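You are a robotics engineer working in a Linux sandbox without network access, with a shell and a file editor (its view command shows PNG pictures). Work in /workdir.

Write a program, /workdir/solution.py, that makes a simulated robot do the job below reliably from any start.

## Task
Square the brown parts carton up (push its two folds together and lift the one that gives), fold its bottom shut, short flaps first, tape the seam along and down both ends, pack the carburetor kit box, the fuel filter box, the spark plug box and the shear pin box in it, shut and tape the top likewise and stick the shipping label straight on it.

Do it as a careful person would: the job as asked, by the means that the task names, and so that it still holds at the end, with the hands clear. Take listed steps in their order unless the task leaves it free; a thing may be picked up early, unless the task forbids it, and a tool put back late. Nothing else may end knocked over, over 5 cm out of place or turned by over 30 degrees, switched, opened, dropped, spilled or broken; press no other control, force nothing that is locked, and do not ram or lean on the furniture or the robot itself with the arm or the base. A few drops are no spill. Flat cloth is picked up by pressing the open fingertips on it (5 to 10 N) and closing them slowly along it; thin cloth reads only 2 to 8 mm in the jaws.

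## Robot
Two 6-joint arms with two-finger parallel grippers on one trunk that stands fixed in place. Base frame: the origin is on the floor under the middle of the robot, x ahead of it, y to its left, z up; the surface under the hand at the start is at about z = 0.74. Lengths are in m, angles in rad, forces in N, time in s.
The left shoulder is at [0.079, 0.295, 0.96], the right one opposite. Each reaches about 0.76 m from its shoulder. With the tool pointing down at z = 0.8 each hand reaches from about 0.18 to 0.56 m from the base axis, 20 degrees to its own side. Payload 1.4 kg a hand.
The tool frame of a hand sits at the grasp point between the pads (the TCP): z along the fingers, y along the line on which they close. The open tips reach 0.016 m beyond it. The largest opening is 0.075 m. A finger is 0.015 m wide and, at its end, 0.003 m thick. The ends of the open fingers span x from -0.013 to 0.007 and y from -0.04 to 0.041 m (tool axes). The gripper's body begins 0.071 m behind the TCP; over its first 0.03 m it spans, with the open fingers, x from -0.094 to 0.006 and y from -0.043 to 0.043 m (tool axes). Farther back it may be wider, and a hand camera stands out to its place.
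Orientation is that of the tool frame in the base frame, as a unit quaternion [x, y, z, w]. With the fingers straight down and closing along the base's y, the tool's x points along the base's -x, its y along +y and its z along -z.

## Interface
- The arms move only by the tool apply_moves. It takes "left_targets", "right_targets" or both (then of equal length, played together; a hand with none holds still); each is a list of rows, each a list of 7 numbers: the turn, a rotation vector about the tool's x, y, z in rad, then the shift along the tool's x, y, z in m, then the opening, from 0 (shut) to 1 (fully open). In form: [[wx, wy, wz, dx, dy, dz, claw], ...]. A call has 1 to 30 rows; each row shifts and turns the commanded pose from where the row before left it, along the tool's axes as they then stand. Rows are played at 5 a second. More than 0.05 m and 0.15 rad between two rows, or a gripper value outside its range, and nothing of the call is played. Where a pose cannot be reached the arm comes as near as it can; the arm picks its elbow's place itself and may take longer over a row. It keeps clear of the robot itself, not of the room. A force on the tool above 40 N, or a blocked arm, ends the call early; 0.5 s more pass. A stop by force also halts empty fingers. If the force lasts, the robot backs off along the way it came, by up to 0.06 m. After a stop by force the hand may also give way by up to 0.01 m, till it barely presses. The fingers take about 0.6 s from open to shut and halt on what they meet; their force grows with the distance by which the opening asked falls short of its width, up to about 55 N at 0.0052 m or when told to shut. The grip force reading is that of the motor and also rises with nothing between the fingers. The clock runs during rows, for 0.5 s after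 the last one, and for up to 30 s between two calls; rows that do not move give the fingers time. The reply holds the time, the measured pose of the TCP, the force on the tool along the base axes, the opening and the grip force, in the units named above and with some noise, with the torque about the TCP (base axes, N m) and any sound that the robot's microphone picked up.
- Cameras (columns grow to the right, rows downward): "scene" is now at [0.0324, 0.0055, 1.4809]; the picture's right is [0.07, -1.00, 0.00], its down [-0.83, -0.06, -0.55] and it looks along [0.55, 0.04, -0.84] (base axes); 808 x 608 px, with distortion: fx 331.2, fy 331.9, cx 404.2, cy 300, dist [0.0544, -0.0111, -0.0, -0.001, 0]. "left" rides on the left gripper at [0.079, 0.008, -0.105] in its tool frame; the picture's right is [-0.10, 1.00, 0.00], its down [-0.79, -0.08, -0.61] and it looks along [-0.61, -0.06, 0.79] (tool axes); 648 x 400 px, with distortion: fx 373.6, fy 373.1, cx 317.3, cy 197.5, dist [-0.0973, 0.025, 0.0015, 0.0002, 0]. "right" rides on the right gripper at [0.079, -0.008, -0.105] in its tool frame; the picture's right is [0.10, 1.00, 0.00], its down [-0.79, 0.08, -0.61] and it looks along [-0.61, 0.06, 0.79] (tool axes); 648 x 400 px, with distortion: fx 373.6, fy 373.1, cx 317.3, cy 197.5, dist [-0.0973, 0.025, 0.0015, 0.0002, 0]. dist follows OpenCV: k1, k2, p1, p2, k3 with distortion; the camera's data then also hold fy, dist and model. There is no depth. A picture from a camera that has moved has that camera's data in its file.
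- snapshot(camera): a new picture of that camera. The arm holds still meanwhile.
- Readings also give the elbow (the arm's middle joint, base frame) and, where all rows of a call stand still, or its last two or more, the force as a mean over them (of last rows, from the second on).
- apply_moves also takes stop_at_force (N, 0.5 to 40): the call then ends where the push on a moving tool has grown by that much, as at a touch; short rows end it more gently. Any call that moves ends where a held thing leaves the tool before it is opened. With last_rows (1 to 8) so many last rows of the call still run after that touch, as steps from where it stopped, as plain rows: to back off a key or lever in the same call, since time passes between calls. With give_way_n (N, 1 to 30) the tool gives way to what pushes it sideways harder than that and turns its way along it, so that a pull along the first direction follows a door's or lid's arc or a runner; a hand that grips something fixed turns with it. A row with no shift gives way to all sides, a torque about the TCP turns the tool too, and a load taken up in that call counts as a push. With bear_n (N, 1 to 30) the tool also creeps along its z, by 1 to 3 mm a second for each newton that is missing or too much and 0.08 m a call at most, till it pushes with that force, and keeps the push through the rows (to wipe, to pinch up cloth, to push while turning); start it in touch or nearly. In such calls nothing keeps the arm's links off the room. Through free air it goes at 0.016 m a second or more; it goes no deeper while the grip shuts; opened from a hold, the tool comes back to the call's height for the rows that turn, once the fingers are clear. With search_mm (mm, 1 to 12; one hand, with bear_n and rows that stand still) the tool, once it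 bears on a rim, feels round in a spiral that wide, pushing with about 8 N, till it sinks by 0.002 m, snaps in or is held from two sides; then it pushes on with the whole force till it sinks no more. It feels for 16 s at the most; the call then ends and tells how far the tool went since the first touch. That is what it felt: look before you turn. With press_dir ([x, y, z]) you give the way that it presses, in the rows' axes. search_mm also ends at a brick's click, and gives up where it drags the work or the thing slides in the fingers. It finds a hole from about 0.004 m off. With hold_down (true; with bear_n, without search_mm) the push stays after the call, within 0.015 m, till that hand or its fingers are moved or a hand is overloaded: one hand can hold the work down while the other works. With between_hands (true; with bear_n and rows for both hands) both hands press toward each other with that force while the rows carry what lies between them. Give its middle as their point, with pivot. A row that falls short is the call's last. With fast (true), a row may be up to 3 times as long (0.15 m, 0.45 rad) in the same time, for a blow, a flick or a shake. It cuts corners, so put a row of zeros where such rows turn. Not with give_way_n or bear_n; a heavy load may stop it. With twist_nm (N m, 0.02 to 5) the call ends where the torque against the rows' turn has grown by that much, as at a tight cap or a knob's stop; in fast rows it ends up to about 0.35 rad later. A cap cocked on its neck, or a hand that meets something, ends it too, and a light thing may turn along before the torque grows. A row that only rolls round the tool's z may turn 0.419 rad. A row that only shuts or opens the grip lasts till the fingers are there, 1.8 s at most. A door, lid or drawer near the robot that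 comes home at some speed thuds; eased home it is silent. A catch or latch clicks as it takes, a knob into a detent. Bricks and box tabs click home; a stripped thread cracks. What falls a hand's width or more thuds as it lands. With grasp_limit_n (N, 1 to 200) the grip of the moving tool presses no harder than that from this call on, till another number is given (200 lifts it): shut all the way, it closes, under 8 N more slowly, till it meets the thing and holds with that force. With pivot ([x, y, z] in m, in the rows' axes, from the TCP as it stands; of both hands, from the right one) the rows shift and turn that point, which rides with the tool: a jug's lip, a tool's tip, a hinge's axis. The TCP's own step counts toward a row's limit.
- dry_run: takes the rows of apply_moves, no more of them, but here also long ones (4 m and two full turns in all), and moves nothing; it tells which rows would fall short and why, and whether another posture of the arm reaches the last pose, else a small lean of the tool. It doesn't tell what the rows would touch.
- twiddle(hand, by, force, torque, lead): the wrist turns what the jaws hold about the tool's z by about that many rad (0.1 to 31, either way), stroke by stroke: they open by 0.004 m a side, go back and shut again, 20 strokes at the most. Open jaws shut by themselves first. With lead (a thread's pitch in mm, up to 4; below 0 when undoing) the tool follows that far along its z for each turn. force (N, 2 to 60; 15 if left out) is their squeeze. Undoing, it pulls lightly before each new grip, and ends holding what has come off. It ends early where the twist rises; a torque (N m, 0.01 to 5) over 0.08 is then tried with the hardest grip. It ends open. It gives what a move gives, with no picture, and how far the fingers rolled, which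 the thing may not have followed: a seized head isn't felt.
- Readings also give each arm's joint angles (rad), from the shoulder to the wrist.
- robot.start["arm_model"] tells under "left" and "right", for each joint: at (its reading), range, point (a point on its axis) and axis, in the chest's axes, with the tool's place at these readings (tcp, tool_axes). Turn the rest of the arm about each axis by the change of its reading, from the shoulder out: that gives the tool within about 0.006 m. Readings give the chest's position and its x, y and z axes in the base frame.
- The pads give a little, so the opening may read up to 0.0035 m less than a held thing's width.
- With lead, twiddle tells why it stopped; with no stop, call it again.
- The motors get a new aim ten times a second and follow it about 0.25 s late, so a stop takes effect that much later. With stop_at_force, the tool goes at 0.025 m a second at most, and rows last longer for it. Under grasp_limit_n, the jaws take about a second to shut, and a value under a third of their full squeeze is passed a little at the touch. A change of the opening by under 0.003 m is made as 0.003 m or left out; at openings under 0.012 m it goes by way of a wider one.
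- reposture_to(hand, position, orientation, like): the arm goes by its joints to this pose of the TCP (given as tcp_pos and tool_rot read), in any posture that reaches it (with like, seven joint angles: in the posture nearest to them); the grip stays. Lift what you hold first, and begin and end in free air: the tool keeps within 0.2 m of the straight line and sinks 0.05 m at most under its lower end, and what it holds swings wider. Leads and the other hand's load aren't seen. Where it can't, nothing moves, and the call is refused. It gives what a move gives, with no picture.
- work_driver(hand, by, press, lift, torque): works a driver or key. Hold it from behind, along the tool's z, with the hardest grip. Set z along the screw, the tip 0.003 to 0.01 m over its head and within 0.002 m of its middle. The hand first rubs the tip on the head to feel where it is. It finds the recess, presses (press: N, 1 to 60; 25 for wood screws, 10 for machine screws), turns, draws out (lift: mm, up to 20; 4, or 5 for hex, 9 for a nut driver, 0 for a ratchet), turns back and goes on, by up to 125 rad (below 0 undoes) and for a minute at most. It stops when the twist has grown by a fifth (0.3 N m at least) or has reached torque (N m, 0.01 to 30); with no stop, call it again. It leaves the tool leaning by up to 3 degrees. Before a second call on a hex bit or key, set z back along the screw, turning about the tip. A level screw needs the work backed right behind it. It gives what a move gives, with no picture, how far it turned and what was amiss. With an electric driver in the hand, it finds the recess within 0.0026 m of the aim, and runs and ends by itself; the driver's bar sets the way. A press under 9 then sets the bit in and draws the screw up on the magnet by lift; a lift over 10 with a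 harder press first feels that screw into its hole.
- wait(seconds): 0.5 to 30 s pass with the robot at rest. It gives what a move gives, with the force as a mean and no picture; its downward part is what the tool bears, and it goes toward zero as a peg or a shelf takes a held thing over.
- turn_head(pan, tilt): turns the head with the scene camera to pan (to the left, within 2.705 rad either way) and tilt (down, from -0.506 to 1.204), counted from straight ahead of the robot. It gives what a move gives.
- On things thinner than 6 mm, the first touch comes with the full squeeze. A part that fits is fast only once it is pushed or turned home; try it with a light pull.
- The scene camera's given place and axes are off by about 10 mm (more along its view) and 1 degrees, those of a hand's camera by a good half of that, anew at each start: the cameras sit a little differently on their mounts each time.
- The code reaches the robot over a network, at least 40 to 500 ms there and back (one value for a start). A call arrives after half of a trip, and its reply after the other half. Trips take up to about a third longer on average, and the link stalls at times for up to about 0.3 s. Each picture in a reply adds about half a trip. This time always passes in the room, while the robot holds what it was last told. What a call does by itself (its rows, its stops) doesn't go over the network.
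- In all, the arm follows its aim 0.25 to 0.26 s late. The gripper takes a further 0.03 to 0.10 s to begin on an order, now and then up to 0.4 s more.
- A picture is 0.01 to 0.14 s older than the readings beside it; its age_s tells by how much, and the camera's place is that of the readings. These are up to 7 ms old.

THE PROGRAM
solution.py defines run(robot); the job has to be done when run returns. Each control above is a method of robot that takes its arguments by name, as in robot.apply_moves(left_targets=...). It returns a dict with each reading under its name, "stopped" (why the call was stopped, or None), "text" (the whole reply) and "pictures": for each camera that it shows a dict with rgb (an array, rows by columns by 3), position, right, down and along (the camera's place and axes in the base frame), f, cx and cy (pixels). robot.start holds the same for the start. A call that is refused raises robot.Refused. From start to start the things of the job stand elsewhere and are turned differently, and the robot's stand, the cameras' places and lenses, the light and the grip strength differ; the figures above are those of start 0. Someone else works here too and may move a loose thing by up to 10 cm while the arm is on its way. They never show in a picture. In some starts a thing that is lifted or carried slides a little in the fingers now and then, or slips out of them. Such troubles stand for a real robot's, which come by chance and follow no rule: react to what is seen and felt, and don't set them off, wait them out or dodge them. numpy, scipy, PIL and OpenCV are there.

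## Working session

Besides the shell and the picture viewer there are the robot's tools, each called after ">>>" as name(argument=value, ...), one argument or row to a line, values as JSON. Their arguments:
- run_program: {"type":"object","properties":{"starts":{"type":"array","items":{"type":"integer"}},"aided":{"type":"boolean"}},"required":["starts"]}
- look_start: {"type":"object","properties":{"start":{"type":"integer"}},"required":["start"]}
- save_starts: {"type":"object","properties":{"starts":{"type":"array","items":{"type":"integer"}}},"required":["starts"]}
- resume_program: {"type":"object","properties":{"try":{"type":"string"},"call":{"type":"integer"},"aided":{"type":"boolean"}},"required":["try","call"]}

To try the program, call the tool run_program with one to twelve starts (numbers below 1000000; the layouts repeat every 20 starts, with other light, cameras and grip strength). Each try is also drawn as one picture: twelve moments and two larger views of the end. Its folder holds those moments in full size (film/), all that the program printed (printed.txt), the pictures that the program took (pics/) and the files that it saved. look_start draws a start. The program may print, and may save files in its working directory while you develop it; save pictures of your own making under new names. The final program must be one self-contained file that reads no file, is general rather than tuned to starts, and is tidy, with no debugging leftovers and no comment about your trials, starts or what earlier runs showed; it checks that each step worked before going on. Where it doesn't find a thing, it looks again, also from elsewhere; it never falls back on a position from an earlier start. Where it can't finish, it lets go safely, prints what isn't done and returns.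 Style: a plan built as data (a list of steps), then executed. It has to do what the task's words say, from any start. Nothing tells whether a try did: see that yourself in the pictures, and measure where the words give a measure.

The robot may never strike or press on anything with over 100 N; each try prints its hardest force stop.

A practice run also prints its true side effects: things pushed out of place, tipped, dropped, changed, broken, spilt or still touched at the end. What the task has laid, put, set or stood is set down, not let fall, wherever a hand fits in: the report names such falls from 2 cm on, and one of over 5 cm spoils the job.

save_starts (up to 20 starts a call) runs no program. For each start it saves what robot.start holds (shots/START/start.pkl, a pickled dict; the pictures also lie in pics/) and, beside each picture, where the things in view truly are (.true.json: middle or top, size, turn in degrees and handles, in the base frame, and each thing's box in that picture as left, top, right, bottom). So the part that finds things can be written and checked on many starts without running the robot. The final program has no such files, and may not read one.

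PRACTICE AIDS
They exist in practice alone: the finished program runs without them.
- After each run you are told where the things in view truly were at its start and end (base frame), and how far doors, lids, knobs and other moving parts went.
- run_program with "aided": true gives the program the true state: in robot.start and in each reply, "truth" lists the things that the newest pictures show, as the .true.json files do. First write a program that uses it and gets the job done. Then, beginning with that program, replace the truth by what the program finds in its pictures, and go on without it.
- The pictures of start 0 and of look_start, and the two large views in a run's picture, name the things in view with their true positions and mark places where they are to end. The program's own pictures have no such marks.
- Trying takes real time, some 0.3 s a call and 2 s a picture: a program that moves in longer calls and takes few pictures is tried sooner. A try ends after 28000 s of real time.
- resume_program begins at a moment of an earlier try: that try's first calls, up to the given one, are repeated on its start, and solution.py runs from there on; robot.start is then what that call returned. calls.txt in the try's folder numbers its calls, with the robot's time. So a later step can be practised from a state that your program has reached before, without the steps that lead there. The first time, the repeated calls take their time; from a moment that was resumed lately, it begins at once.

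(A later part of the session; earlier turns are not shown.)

```bash
cd /workdir; cat src/30_camera.py; cat src/60_job.py
```

```text
# ---------------------------------------------------------------------------------------------
# Cameras, and their calibration together with the arms
# ---------------------------------------------------------------------------------------------

class View:
    """An undistorted picture, with the camera's pose as it was read and as it truly was."""

    def __init__(self, picture, arm=None):
        self.focus, self.middle = vec(picture['f'], picture['fy']), vec(picture['cx'], picture['cy'])
        lens = np.r_[np.c_[np.diag(self.focus), self.middle], [Z]]
        straight = cv2.initUndistortRectifyMap(lens, np.array(picture['dist'], float), None, lens,
                                               picture['rgb'].shape[1::-1], cv2.CV_32FC1)
        self.rgb = cv2.remap(picture['rgb'], *straight, cv2.INTER_CUBIC)
        self.robot = np.zeros((0, 4))
        self.told = np.array(picture['position']), np.c_[picture['right'], picture['down'], picture['along']]
        self.place, self.axes = self.told
        self.side = arm.side if arm else 0
        if arm:
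            self.reading = arm.reading
            self.strain = weight_torque(arm.side, arm.reading) - arm.torque()
            self.hand = chain(arm.side, arm.reading)[:2]

    def pose(self, errors):
        """The true pose, given the mount's shift and turn and the joints' offsets and flex."""
        place, axes = self.told
        if self.side:
            point, turn = chain(self.side, self.reading + errors[6:12] + errors[12:18] * self.strain)[:2]
            change = turn @ self.hand[1].T
            place, axes = point + change @ (place - self.hand[0]), change @ axes
        return place + axes @ errors[:3], axes @ from_rotvec(errors[3:6])

    def pixels(self, points):
        local = (np.reshape(points, (-1, 3)) - self.place) @ self.axes
        return local[:, :2] / np.maximum(local[:, 2:], .02) * self.focus + self.middle

    def slopes(self, pixels):
        return (np.reshape(pixels, (-1, 2)) - self.middle) / self.focus

    def on_level(self, pixels, z):
        """Where the rays of these pixels meet the level plane at height z."""
        slopes = self.slopes(pixels)
        rays = np.c_[slopes, np.ones(len(slopes))] @ self.axes.T
        return self.place + rays * (z - self.place[2]) / np.minimum(rays[:, 2:], -.01)


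def features(view):
    grey = cv2.cvtColor(view.rgb, cv2.COLOR_RGB2GRAY)
    keys, looks = cv2.SIFT_create(1500, contrastThreshold=.02).detectAndCompute(grey, None)
    if len(keys) < 10:
        return np.zeros((0, 2)), np.zeros((0, 128), np.float32)
    return view.slopes(np.array([key.pt for key in keys]) - .25), np.sqrt(looks / looks.sum(1, keepdims=True))


def matches(first, second):
    """Index pairs of the features that two pictures share."""
    (slopes_a, looks_a), (slopes_b, looks_b) = first, second
    if min(len(looks_a), len(looks_b)) < 10:
        return []
    unlike = 1 - looks_a @ looks_b.T
    rows, best = np.arange(len(unlike)), unlike.argmin(1)
    two = np.partition(unlike, 1, axis=1)
    moved = np.linalg.norm(slopes_a - slopes_b[best], axis=1) > .007
    rows = rows[(unlike.argmin(0)[best] == rows) & (two[:, 0] < .6 * two[:, 1]) & moved]
    if len(rows) < 10:
        return []
    _, fits = cv2.findEssentialMat(slopes_a[rows], slopes_b[best[rows]], np.eye(3), cv2.RANSAC, .999, .003)
    if fits is None or fits.sum() < 10:
        return []
    rows = rows[fits.ravel() > 0]
    return list(zip(rows, best[rows]))


def sightings(views):
    """Marks that show in several views: for each sighting its mark, its view and its slopes."""
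    found = [features(view) for view in views]
    parent = {}

    def root(key):
        while parent.setdefault(key, key) != key:
            parent[key] = key = parent[parent[key]]
        return key

    for i in range(len(views)):
        for j in range(i):
            for a, b in matches(found[i], found[j]):
                parent[root((i, *found[i][0][a]))] = root((j, *found[j][0][b]))
    tracks = {}
    for key in list(parent):
        tracks.setdefault(root(key), []).append(key)
    tracks = [track for track in tracks.values() if len({key[0] for key in track}) == len(track) > 2]
    if len(tracks) < 40:
        raise Trouble('the cameras see too little in common')
    table = np.array([(n, *key) for n, track in enumerate(tracks) for key in track])
    return table[:, 0].astype(int), table[:, 1].astype(int), table[:, 2:]


class Calibration:
    """Bundle adjustment of the cameras' mounts and of the joints' offsets and flex."""
    PART = {0: slice(0, 6), 1: slice(6, 24), -1: slice(24, 42)}
    HAND = np.r_[.004, .004, .006, [.007] * 3, .015, .01, .01, .025, .035, .04, FLEX * .2]
    SPREAD = np.r_[.007, .007, .012, [.013] * 3, HAND, HAND]
    USUAL = np.r_[np.zeros(18), FLEX, np.zeros(12), FLEX]
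    JITTER = {0: [.0002] * 3 + [.001] * 3, 1: [.0005] * 3 + [.002] * 3, -1: [.0005] * 3 + [.002] * 3}

    def __init__(self, views):
        self.views = views
        self.mark, self.view, self.slopes = sightings(views)
        self.spread = np.concatenate([self.SPREAD] + [self.JITTER[view.side] for view in views])
        self.usual = np.r_[self.USUAL, np.zeros(6 * len(views))]
        self.errors = self.usual.copy()
        self.heights = np.full(self.mark.max() + 1, np.nan)
        places, axes, _ = self.cameras()
        rays = np.einsum('kij,kj->ki', axes[self.view], np.c_[self.slopes, np.ones(len(self.slopes))])
        across = np.eye(3) - rays[:, :, None] * rays[:, None, :] / (rays ** 2).sum(1)[:, None, None]
        pull = self.per_mark(np.einsum('kij,kj->ki', across, places[self.view])) + 1e-4 * vec(.7, 0, .8)
        self.points = np.linalg.solve(self.per_mark(across) + 1e-4 * np.eye(3), pull[..., None])[..., 0]
        self.adjust(40, 20, 10, 5, 3, 2, 1.5, 1, 1, 1)

    def per_mark(self, values):
        sums = np.zeros((len(self.heights), *values.shape[1:]))
        np.add.at(sums, self.mark, values)
        return sums

    def cameras(self):
        """All camera poses, and how they change with the errors."""
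        places, axes, change = [], [], np.zeros((len(self.views), 6, len(self.errors)))
        for k, view in enumerate(self.views):
            part, own = self.PART[view.side], slice(42 + 6 * k, 48 + 6 * k)
            place, turn = view.pose(self.errors[part])
            for j, nudge in enumerate(np.eye(part.stop - part.start) * 1e-5, part.start):
                nudged = view.pose(self.errors[part] + nudge)
                twist = nudged[1] @ turn.T
                change[k, :, j] = np.r_[nudged[0] - place, twist[2, 1], twist[0, 2], twist[1, 0]] / 1e-5
            change[k, :, own] = np.eye(6)
            places.append(place + self.errors[own][:3])
            axes.append(from_rotvec(self.errors[own][3:]) @ turn)
        return np.array(places), np.array(axes), change.reshape(-1, len(self.errors))

    def adjust(self, *tolerances):
        """One robust Gauss-Newton step for each tolerance, in pixels."""
        count = len(self.views)
        for tolerance in tolerances:
            places, axes, change = self.cameras()
            axes = axes[self.view]
            for settle in (True, True, False):
                rays = self.points[self.mark] - places[self.view]
                local = np.einsum('kj,kji->ki', rays, axes)
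                depth = np.maximum(local[:, 2:], .05)
                miss = 370 * (self.slopes - local[:, :2] / depth)
                self.miss = np.linalg.norm(miss, axis=1)
                trust = (depth[:, 0] > .17) / (tolerance + self.miss ** 2 / tolerance) ** 2
                by_point = (axes.transpose(0, 2, 1)[:, :2] - (local[:, :2] / depth)[:, :, None]
                            * axes[:, None, :, 2]) * 370 / depth[:, :, None]
                firm = self.per_mark(np.einsum('k,kai,kaj->kij', trust, by_point, by_point)) + 100 * np.eye(3)
                pull = self.per_mark(np.einsum('k,kai,ka->ki', trust, by_point, miss))
                rise = self.heights - self.points[:, 2]
                hold = np.nan_to_num(1 / (.003 + rise ** 2 / .003) ** 2)
                firm[:, 2, 2] += hold
                pull[:, 2] += hold * np.nan_to_num(rise)
                give = np.linalg.inv(firm)
                if settle:
                    self.points += np.einsum('nij,nj->ni', give, pull)
            by_camera = np.concatenate([-by_point, np.cross(by_point, rays[:, None, :])], 2)
            own, force = np.zeros((count, 6, 6)), np.zeros((count, 6))
            np.add.at(own, self.view, np.einsum('k,kai,kaj->kij', trust, by_camera, by_camera))
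            np.add.at(force, self.view, np.einsum('k,kai,ka->ki', trust, by_camera, miss))
            link = np.zeros((count, 6, len(self.points), 3))
            link[self.view, :, self.mark] = np.einsum('k,kai,kaj->kij', trust, by_camera, by_point)
            passed = np.einsum('vinj,njk->vink', link, give, optimize=True).reshape(6 * count, -1)
            link = link.reshape(6 * count, -1)
            self.normal = change.T @ (block_diag(*own) - passed @ link.T) @ change + np.diag(self.spread ** -2)
            step = np.linalg.solve(self.normal, change.T @ (force.ravel() - passed @ pull.ravel())
                                   - (self.errors - self.usual) / self.spread ** 2)
            self.errors += step
            self.points += np.einsum('nij,nj->ni', give, pull - (link.T @ (change @ step)).reshape(-1, 3))

    def sure_marks(self):
        """Which marks were seen well from both a hand and elsewhere."""
        from_hand = np.array([view.side != 0 for view in self.views])[self.view]
        return self.per_mark((self.miss < 1) * from_hand * 1.) >= 3

    def level_with(self, blocks):
        """Adjust again, with the marks on top of these blocks held at their known height."""
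        for block in blocks:
            local = (self.points - block.middle) @ block.axes
            above = (np.abs(local[:, :2]) < block.half[:2] - .004).all(1)
            self.heights[above & (np.abs(local[:, 2] - block.half[2]) < .02)] = block.middle[2] + block.half[2]
        self.adjust(1, 1, 1, 1)

    def result(self):
        return {side: self.errors[part].copy() for side, part in self.PART.items()}


PARK = {side: Goal(vec(.26, side * .5, 1.03), tool(side * 30, 25), 1) for side in (1, -1)}
SURVEY = [(.24, -.26, .92, 80, 65, 95), (.48, -.28, .97, 50, 15, -50), (.41, -.12, .94, 10, 60, -110),
          (.38, -.36, .94, 10, 70, -20), (.37, -.17, .92, 10, 70, 15), (.28, .10, .91, 15, 70, 55),
          (.42, -.04, .95, -35, 70, -60), (.49, -.01, 1.04, 85, 60, 85)]
UNSEEN = [upright(vec(.55, 0), 0, .6, 1.4, .09), upright(vec(.75, 0), 0, .3, 1.4, .4)]


class Job:
    def __init__(self, body):
        self.body = body


def survey(job):
    body, views = job.body, []
    for arm in body.arms:
        body.travel(arm, PARK[arm.side], UNSEEN)
    for pan, tilt in ((.4, .9), (-.4, .9), (0, .7), (0, 1.)):
        body.call('turn_head', pan=pan, tilt=tilt)
        views.append(body.look())
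    for arm in body.arms:
        for x, y, z, bearing, tilt, roll in SURVEY:
            flip = -arm.side
            body.travel(arm, Goal(vec(x, flip * y, z), tool(flip * bearing, tilt, flip * roll)), UNSEEN)
            body.wait(.5)
            views.append(body.look(arm))
        body.travel(arm, PARK[arm.side], UNSEEN)
    calibration = Calibration(views)
    body.calibrate(calibration.result())
    note(len(calibration.points), np.median(calibration.miss))  #DEV


def carry_out(job, what, step, *arguments):
    step(job, *arguments)


PLAN = [('survey', survey)]
```

```bash
cd /workdir; cat src/50_things.py; cat dev/harness.py dev/build.py dev/fake.py
```

```text
# ---------------------------------------------------------------------------------------------
# The things, and how to find them
# ---------------------------------------------------------------------------------------------

# Colours after balancing on the grey table: least and greatest hue, and the saturation at an edge.
BROWN = (22, 40, .22)
ORANGE = (20, 40, .56)
RED = (-18, 14, .33)
GUN_COLOURS = (-18, 40, .52)


def balanced(view):
    """Hue, saturation and brightness, such that the table is grey and of brightness 1."""
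    if not hasattr(view, 'hsv'):
        spots = np.array([(x, y, TABLE) for x in np.arange(.25, .62, .01) for y in np.arange(-.6, .5, .01)])
        u, v = view.pixels(spots).round().astype(int).T
        seen = (u >= 0) & (u < view.rgb.shape[1]) & (v >= 0) & (v < view.rgb.shape[0])
        colours = view.rgb[v[seen], u[seen]][~hidden(view)[v[seen], u[seen]]] + 1.
        colours = colours[np.ptp(colours, axis=1) < .3 * colours.max(1)]
        grey = np.median(colours, axis=0) if len(colours) > 20 else vec(115, 115, 115)
        view.hsv = cv2.cvtColor(((view.rgb + 1.) / grey).astype(np.float32), cv2.COLOR_RGB2HSV)
    return view.hsv


def outline(view, points):
    return cv2.convexHull(view.pixels(points).astype(np.float32))[:, 0]


def hidden(view, blocks=()):
    """The pixels that the robot or these blocks may cover."""
    mask = np.zeros(view.rgb.shape[:2], np.uint8)
    depths = (view.robot[:, :3] - view.place) @ view.axes[:, 2]
    for pixel, radius, depth in zip(view.pixels(view.robot[:, :3]), view.robot[:, 3], depths):
        if depth > .03:
            slant = math.hypot(1, size(view.slopes(pixel)) / 2)
            cv2.circle(mask, pixel.astype(int).tolist(), int((radius + .003) * slant / depth * view.focus[0] + 2), 1, -1)
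    for block in [*blocks, *([] if view.side else [BASE_PLATE])]:
        cv2.fillConvexPoly(mask, outline(view, block.corners()).round().astype(np.int32), 1)
    return mask > 0


def tinted(view, colour):
    """For each pixel, from 1 where it has this colour to -1 where it has not."""
    low, high, edge = colour
    hue, saturation, brightness = cv2.split(balanced(view))
    inside = (high - low) / 2 - np.abs(nearest(hue, (low + high) / 2) - (low + high) / 2)
    return np.minimum.reduce([(saturation - edge) / .12, inside / 3, (brightness - .2) / .05]).clip(-1, 1)


def patches(evidence, least=25):
    """The pixels of each connected patch, largest first."""
    mask = cv2.morphologyEx((evidence > 0).astype(np.uint8), cv2.MORPH_CLOSE, np.ones((3, 3), np.uint8))
    _, labels, stats, _ = cv2.connectedComponentsWithStats(mask)
    order = [n for n in np.argsort(-stats[:, cv2.CC_STAT_AREA]) if n and stats[n, cv2.CC_STAT_AREA] >= least]
    return [np.argwhere(labels == n)[:, ::-1] for n in order[:12]]


def within_reach(point):
    return -.05 < point[0] < .8 and abs(point[1]) < .75


class Fit:
    """Lays the outline of a shape over the evidence in a picture.

    A shape is a function from numbers to solids, each given by its corners. `cover` tells how well
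    the pixels within the outline agree, `spill` how much of its border is of the same colour, and
    `seen` how much of it is in view.
    """

    def __init__(self, view, evidence, shape, starts, steps, unknown):
        self.view, self.shape = view, shape
        pixels = view.pixels(np.concatenate([solid for start in starts for solid in shape(start)]))
        pad = 8 + .15 * np.ptp(pixels, axis=0).max()
        self.corner = np.floor(pixels.min(0) - pad).clip(-500, 1000)
        extent = np.ceil(pixels.max(0) + pad - self.corner).clip(1, 900).astype(int)
        self.zoom = float(np.clip(300 / extent.max(), .5, 4))
        warp = np.c_[np.eye(2), -self.corner] * self.zoom
        area = (extent * self.zoom).astype(int).tolist()
        self.known = cv2.warpAffine((~unknown).astype(np.float32), warp, area)
        self.evidence = cv2.warpAffine(np.where(unknown, 0, evidence).astype(np.float32), warp, area)
        self.values = np.array(max(starts, key=self.score), float)
        for scale in (1, .3):
            simplex = self.values + np.r_[[np.zeros(len(steps))], np.diag(steps) * scale]
            self.values = minimize(lambda values: -self.score(values), self.values, method='Nelder-Mead', options=dict(
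                initial_simplex=simplex, maxfev=50 * len(steps), xatol=1, fatol=.3)).x
        inside = self.draw(self.values) > 127
        border = (cv2.dilate(inside.astype(np.uint8), np.ones((17, 17), np.uint8)) > 0) & ~cv2.dilate(
            inside.astype(np.uint8), np.ones((7, 7), np.uint8)).astype(bool)
        self.seen = self.known[inside].sum() / max(1, inside.sum())
        self.cover = (self.evidence[inside] > 0).sum() / max(1, self.known[inside].sum())
        self.spill = (self.evidence[border] > 0).sum() / max(1, self.known[border].sum())
        self.quality = self.cover - self.spill if self.seen > .3 else 0

    def draw(self, values):
        mask = np.zeros(self.evidence.shape, np.uint8)
        for solid in self.shape(values):
            corners = ((outline(self.view, solid) - self.corner) * self.zoom).clip(-5000, 5000)
            cv2.fillConvexPoly(mask, (corners * 16).astype(np.int32), 255, cv2.LINE_AA, 4)
        return mask

    def score(self, values):
        return float(np.vdot(self.draw(values).astype(np.float32), self.evidence)) / 255


def thickest(patch):
    """The pixel that lies deepest inside a patch."""
    corner = patch.min(0) - 1
    mask = np.zeros(np.ptp(patch, axis=0) + 3, np.uint8)
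    mask[tuple((patch - corner).T)] = 1
    return corner + np.unravel_index(cv2.distanceTransform(mask, cv2.DIST_L2, 5).argmax(), mask.shape)


def search(view, evidence, shape, height, bearings, unknown, centre=lambda patch: patch.mean(0), least=.65):
    """Fit a shape of x, y and bearing to each patch that may be it; returns the best fit or None."""
    fits = []
    for patch in patches(np.where(unknown, 0, evidence)):
        middle = view.on_level(centre(patch), height)[0]
        starts = [vec(*middle[:2], bearing) for bearing in bearings]
        expected = cv2.contourArea(outline(view, np.concatenate(shape(starts[0]))))
        if within_reach(middle) and .12 < len(patch) / max(expected, 1) < 2.5:
            fits.append(Fit(view, evidence, shape, starts, (.008, .008, 8), unknown))
    best = max(fits, key=lambda fit: fit.quality * min(1, fit.seen + .3), default=None)
    return best if best and best.quality > least else None


@dataclass
class Box:
    name: str
    measures: tuple
    colour: tuple
    place: np.ndarray = None
    bearing: float = 0.
    packed: bool = False

    def block(self, values=None, foot=TABLE):
        x, y, bearing = (*self.place[:2], self.bearing) if values is None else values
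        return upright((x, y), bearing, *self.measures, foot)

    def find(self, view, blocks=()):
        evidence = tinted(view, self.colour)
        lettering = cv2.morphologyEx(evidence, cv2.MORPH_CLOSE, np.ones((21, 21) if view.side else (7, 7)))
        fit = search(view, lettering, lambda values: [self.block(values).corners()], TABLE + self.measures[2] * .7,
                     range(0, 180, 15), hidden(view, blocks))
        if fit:
            self.place, self.bearing = at_height(fit.values, TABLE), fit.values[2]
        return fit


@dataclass
class Gun:
    """The tape gun. Its own axes: x from the handle's middle to the roller, z up as it lies."""
    place: np.ndarray = None
    bearing: float = 0.
    HEIGHT = TABLE + .029
    ROLL = vec(.1244, .024, 0)
    ROLLER = vec(.231, -.032, 0)
    SOLIDS = (Block(NOTHING, np.eye(3), vec(.06, .011, .015)).corners(),
              ROLL + [level(angle) * .054 + Z * z for angle in range(0, 360, 20) for z in (-.025, .025)])

    def block(self):
        return upright(self.place + spin(Z, self.bearing) @ vec(.093, .017, 0), self.bearing, .307, .125, .06)

    def find(self, view, blocks=()):
        def shape(values):
            return [at_height(values, self.HEIGHT) + (solid - self.ROLL) @ spin(Z, values[2]).T for solid in self.SOLIDS]

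        fit = search(view, tinted(view, GUN_COLOURS), shape, self.HEIGHT, range(0, 360, 4),
                     hidden(view, blocks), thickest, .7)
        if fit:
            self.bearing = nearest(fit.values[2], -50)
            self.place = at_height(fit.values, self.HEIGHT) - spin(Z, self.bearing) @ self.ROLL
        return fit


@dataclass
class Label:
    """The label on its feeder. The bearing points from its free end to the feeder."""
    place: np.ndarray = None
    bearing: float = 0.
    HEIGHT = TABLE + .075
    LENGTH, WIDTH = .114, .076

    def block(self, values=None):
        x, y, bearing = (*self.place[:2], self.bearing) if values is None else values
        return upright((x, y), bearing, self.LENGTH, self.WIDTH, 0, self.HEIGHT)

    def feeder(self):
        return upright(self.place + level(self.bearing) * .026, self.bearing, .125, .125, .075)

    def find(self, view, blocks=()):
        _, saturation, brightness = cv2.split(balanced(view))
        white = np.minimum((brightness - 1.35) / .25, (.25 - saturation) / .05).clip(-1, 1)
        white = cv2.morphologyEx(white, cv2.MORPH_CLOSE, np.ones((21, 21) if view.side else (7, 7)))
        fit = search(view, white, lambda values: [self.block(values).corners()], self.HEIGHT, range(0, 180, 15),
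                     hidden(view, blocks))
        if fit:
            self.place = at_height(fit.values, self.HEIGHT)
            self.bearing = nearest(fit.values[2], heading(self.place) / 2, 180)
        return fit


@dataclass
class FlatCarton:
    """The folded carton. The bearing points from its bottom flaps to its top flaps."""
    place: np.ndarray = None
    bearing: float = 0.

    def block(self, values=None):
        x, y, bearing = (*self.place[:2], self.bearing) if values is None else values
        return upright((x, y), bearing, .256, .361, .009)

    def point(self, ahead, left, up):
        return self.place + spin(Z, self.bearing) @ vec(ahead, left, up)

    def find(self, view, blocks=()):
        evidence = np.minimum(tinted(view, BROWN), -tinted(view, GUN_COLOURS))
        fit = search(view, cv2.morphologyEx(evidence, cv2.MORPH_CLOSE, np.ones((5, 5))),
                     lambda values: [self.block(values).corners()], TABLE + .009, range(-90, 90, 6),
                     hidden(view, blocks))
        if fit:
            self.place, self.bearing = at_height(fit.values, TABLE), nearest(fit.values[2], 0, 180)
        return fit


def find_leaflet(marks):
    """The leaning board with the instructions, as the plane that holds the most marks."""
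    marks = marks[(marks[:, 2] > TABLE + .02) & (marks[:, 2] < TABLE + .3) & (marks[:, 0] < .9)]
    best = []
    for bearing in range(-70, 71):
        axes = spin(Z, bearing) @ spin(Y, 27)
        depths = marks @ axes[:, 0]
        for depth in np.arange(.1, .5, .004) - TABLE * sin(27) + .25:
            on = np.abs(depths - depth) < .005
            if on.sum() > len(best):
                best, found = marks[on], (axes, depth)
    if len(best) < 20:
        return None
    axes, depth = found
    across = np.percentile(best @ axes[:, 1], (3, 97)).mean()
    middle = axes @ vec(depth, across, (TABLE + .133 - depth * axes[2, 0]) / axes[2, 2])
    return Block(middle, axes, vec(.004, .23, .155))


def boxes():
    return [Box('carburetor kit box', (.100, .054, .034), (200, 245, .3)),
            Box('fuel filter box', (.085, .042, .042), (90, 150, .24)),
            Box('spark plug box', (.088, .050, .026), (41, 66, .4)),
            Box('shear pin box', (.070, .045, .030), RED)]


"""dev runner: logs every call, saves views with truth, checkpoints before each step"""
import sys,os,pickle,time,traceback,glob,shutil
import numpy as np, cv2
np.set_printoptions(precision=3,suppress=True,linewidth=200)
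sys.path.insert(0,'/workdir/build')
import core as C
I=lambda v:','.join(str(int(round(x))) for x in v)
class S: n=0; truth={}; fresh={}; f=None; job=None; step=''; raw=[]; t=0
def log(*a): print(*a,file=S.f,flush=True)
def fmt(x):
    if isinstance(x,np.ndarray): return '['+(I(x.ravel()*1e3) if abs(x).max()<1.3 else ','.join(f'{v:.1f}' for v in x.ravel()))+']'
    if isinstance(x,float): return f'{x*1e3:.0f}m' if abs(x)<1 else f'{x:.1f}'
    return str(x)
def note(*a): log('    '+' '.join(map(fmt,a)))
def cstr(T):
    out=[]
    for n,t in T.items():
        if n=='carton':
            c=np.array(t['centre'])
            if 'carton back wall' in T: c=(c+T['carton back wall']['centre'])/2
            out.append(f"C[{I(c*1e3)}]y{t['yaw']:.0f}t{t['tilt']}")
        elif 'now' in t and abs(t['now'])>1.5 and 'back wall' not in n and 'right wall' not in n: out.append(f"{''.join(w[0] for w in n.split()[1:])}{t['now']:.0f}")
    return ' '.join(sorted(out))
def take(r):
    if r.get('truth') is not None:
        S.fresh={t['name'].replace('brown parts ',''):t for t in r['truth']}; S.truth.update(S.fresh)
    S.t=r.get('t',S.t)
def patch():
    call,look=C.Body.call,C.Body.look
    def mycall(s,name,**kw):
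        S.n+=1; r=call(s,name,**kw); take(r)
        if name=='snapshot': return r
        arms=[a for a in s.arms if a.name+'_targets' in kw]
        S.raw.append((S.n,S.step,[(a.reading,a.aim_joints()) for a in s.arms]))
        std=('t:','left_','right_','chest','head pan','left joints allow','right joints allow','stops so far','stopped in')
        extra=' / '.join(l for l in r['text'].split('\n') if not l.startswith(std))
        log(f'#{S.n}',*([name] if not arms else []),*[f"{a.name[0].upper()} {I(a.point()*1e3)} e{I((np.array(r[a.name+'_tcp_pos'])-a.aim[0])*1e3)} o{a.opening*1e3:.0f}" for a in arms],(r['stopped'] or '')[:90],extra[:160],'|',cstr(S.fresh))
        return r
    def mylook(s,arm=None,*a,**k):
        v=look(s,arm,*a,**k); name=arm.name if arm else 'scene'; log(f'#{S.n} look {name} |',cstr(S.fresh))
        v.n=S.n; d=dict(v.__dict__); d['rgb']=cv2.imencode('.png',v.rgb)[1]
        pickle.dump(dict(view=d,truth=dict(S.fresh),all=dict(S.truth),step=S.step,errors=s.errors),open(f'v{S.n:03d}_{name}.pkl','wb'))
        return v
    C.Body.call,C.Body.look,C.note=mycall,mylook,note; C.DEV=S
def load_view(f):
    d=pickle.load(open(f,'rb')); v=C.View.__new__(C.View); v.__dict__.update(d['view']); v.rgb=cv2.imdecode(v.rgb,1); v.truth=d['truth']; v.all=d['all']; v.step=d['step']; v.errors=d['errors']; return v
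def run(robot,resume=None,stop=None,plan=None,after=None):
    """resume: checkpoint file; stop: index of the first step that is not run"""
    S.f=open('log.txt','a'); patch(); take(robot.start); first=0; plan=plan or C.PLAN
    shutil.copy('/workdir/build/core.py','core_used.py')
    if resume:
        job,first,S.n,T=pickle.load(open(resume,'rb')); S.truth={**T,**S.truth}; job.body.robot=robot
        old=[a.point() for a in job.body.arms]
        if 'left_tcp_pos' in robot.start:
            for a in job.body.arms: a.read(robot.start)
        log('resumed',resume,S.n,[I((a.point()-p)*1e3) for a,p in zip(job.body.arms,old)],'|',cstr(S.fresh))
    else: job=C.Job(C.Body(robot))
    S.job=job; t0=time.time(); end='done'
    for k in range(first,len(plan)+1):
        job.body.robot=None; pickle.dump((job,k,S.n,S.truth),open(f'ck{k:02d}_{S.n}.pkl','wb')); job.body.robot=robot
        if k==len(plan) or (stop is not None and k>=stop): break
        S.step=plan[k][0]; log(f'== {k} {S.step} (call {S.n}, t {S.t:.0f})')
        try: C.carry_out(job,*plan[k])
        except Exception as e:
            end=f'FAIL {k} {S.step}: {e!r}'; log(end); tb=traceback.format_exc(); log('  @',' < '.join(f'{f.name}:{f.lineno}' for f in traceback.extract_tb(e.__traceback__)[::-1][:5])); break
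    try:
        if after and end=='done': after(job)
    except Exception as e: end=f'FAIL after: {e!r}'; log(end); log('  @',' < '.join(f'{f.name}:{f.lineno}' for f in traceback.extract_tb(e.__traceback__)[::-1][:5]))
    try: job.body.look()
    except Exception: pass
    pickle.dump(S.raw,open('raw.pkl','wb')); log('END',end,f't {S.t:.0f} real {time.time()-t0:.0f}'); print(end)
#!/usr/bin/env python3
"""build.py -> build/core.py (with #DEV lines) and build/final.py (without)"""
import glob,re
src=''.join(open(f).read() for f in sorted(glob.glob('/workdir/src/*.py')))
open('/workdir/build/core.py','w').write(src+'\ndef note(*a,**k): pass\n')
open('/workdir/build/final.py','w').write(''.join(l for l in src.splitlines(True) if not l.rstrip().endswith('#DEV')))
"""kinematic stand-in for the robot: checks row limits, no physics"""
import sys,pickle; sys.path[:0]=['/workdir/build','/workdir/dev']
from core import *
class Fake:
    class Refused(Exception): pass
    def __init__(s,k=8):
        s.start=pickle.load(open(f'/workdir/shots/{k}/start.pkl','rb')); s.r=dict(s.start); s.t=0
        s.aim={n:(np.array(s.r[n+'_tcp_pos']),Rotation.from_quat(s.r[n+'_tool_rot']).as_matrix()) for n in('left','right')}
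    def reply(s): s.r.update(text='',t=s.t); return dict(s.r)
    def apply_moves(s,**k):
        for n,side in (('left',1),('right',-1)):
            for r in k.get(n+'_targets',[]):
                r=np.array(r); assert size(r[:3])<=.15 and size(r[3:6])<=.05,r
                p,R=s.aim[n]; s.aim[n]=p,R=p+R@r[3:6],R@from_rotvec(r[:3]); q=solve_joints(side,p,R); assert leeway(q)>-.002,(n,q)
                s.r[n+'_joint angles']=np.insert(q,2,0); s.r[n+'_tcp_pos']=p; s.r[n+'_opening']=r[6]*.075
        s.t+=.5+.2*max(len(k.get(n+'_targets',[])) for n in('left','right')); return s.reply()
    def wait(s,seconds): s.t+=seconds; return s.reply()
    def turn_head(s,**k): return s.reply()
    def snapshot(s,camera): return s.reply()
```

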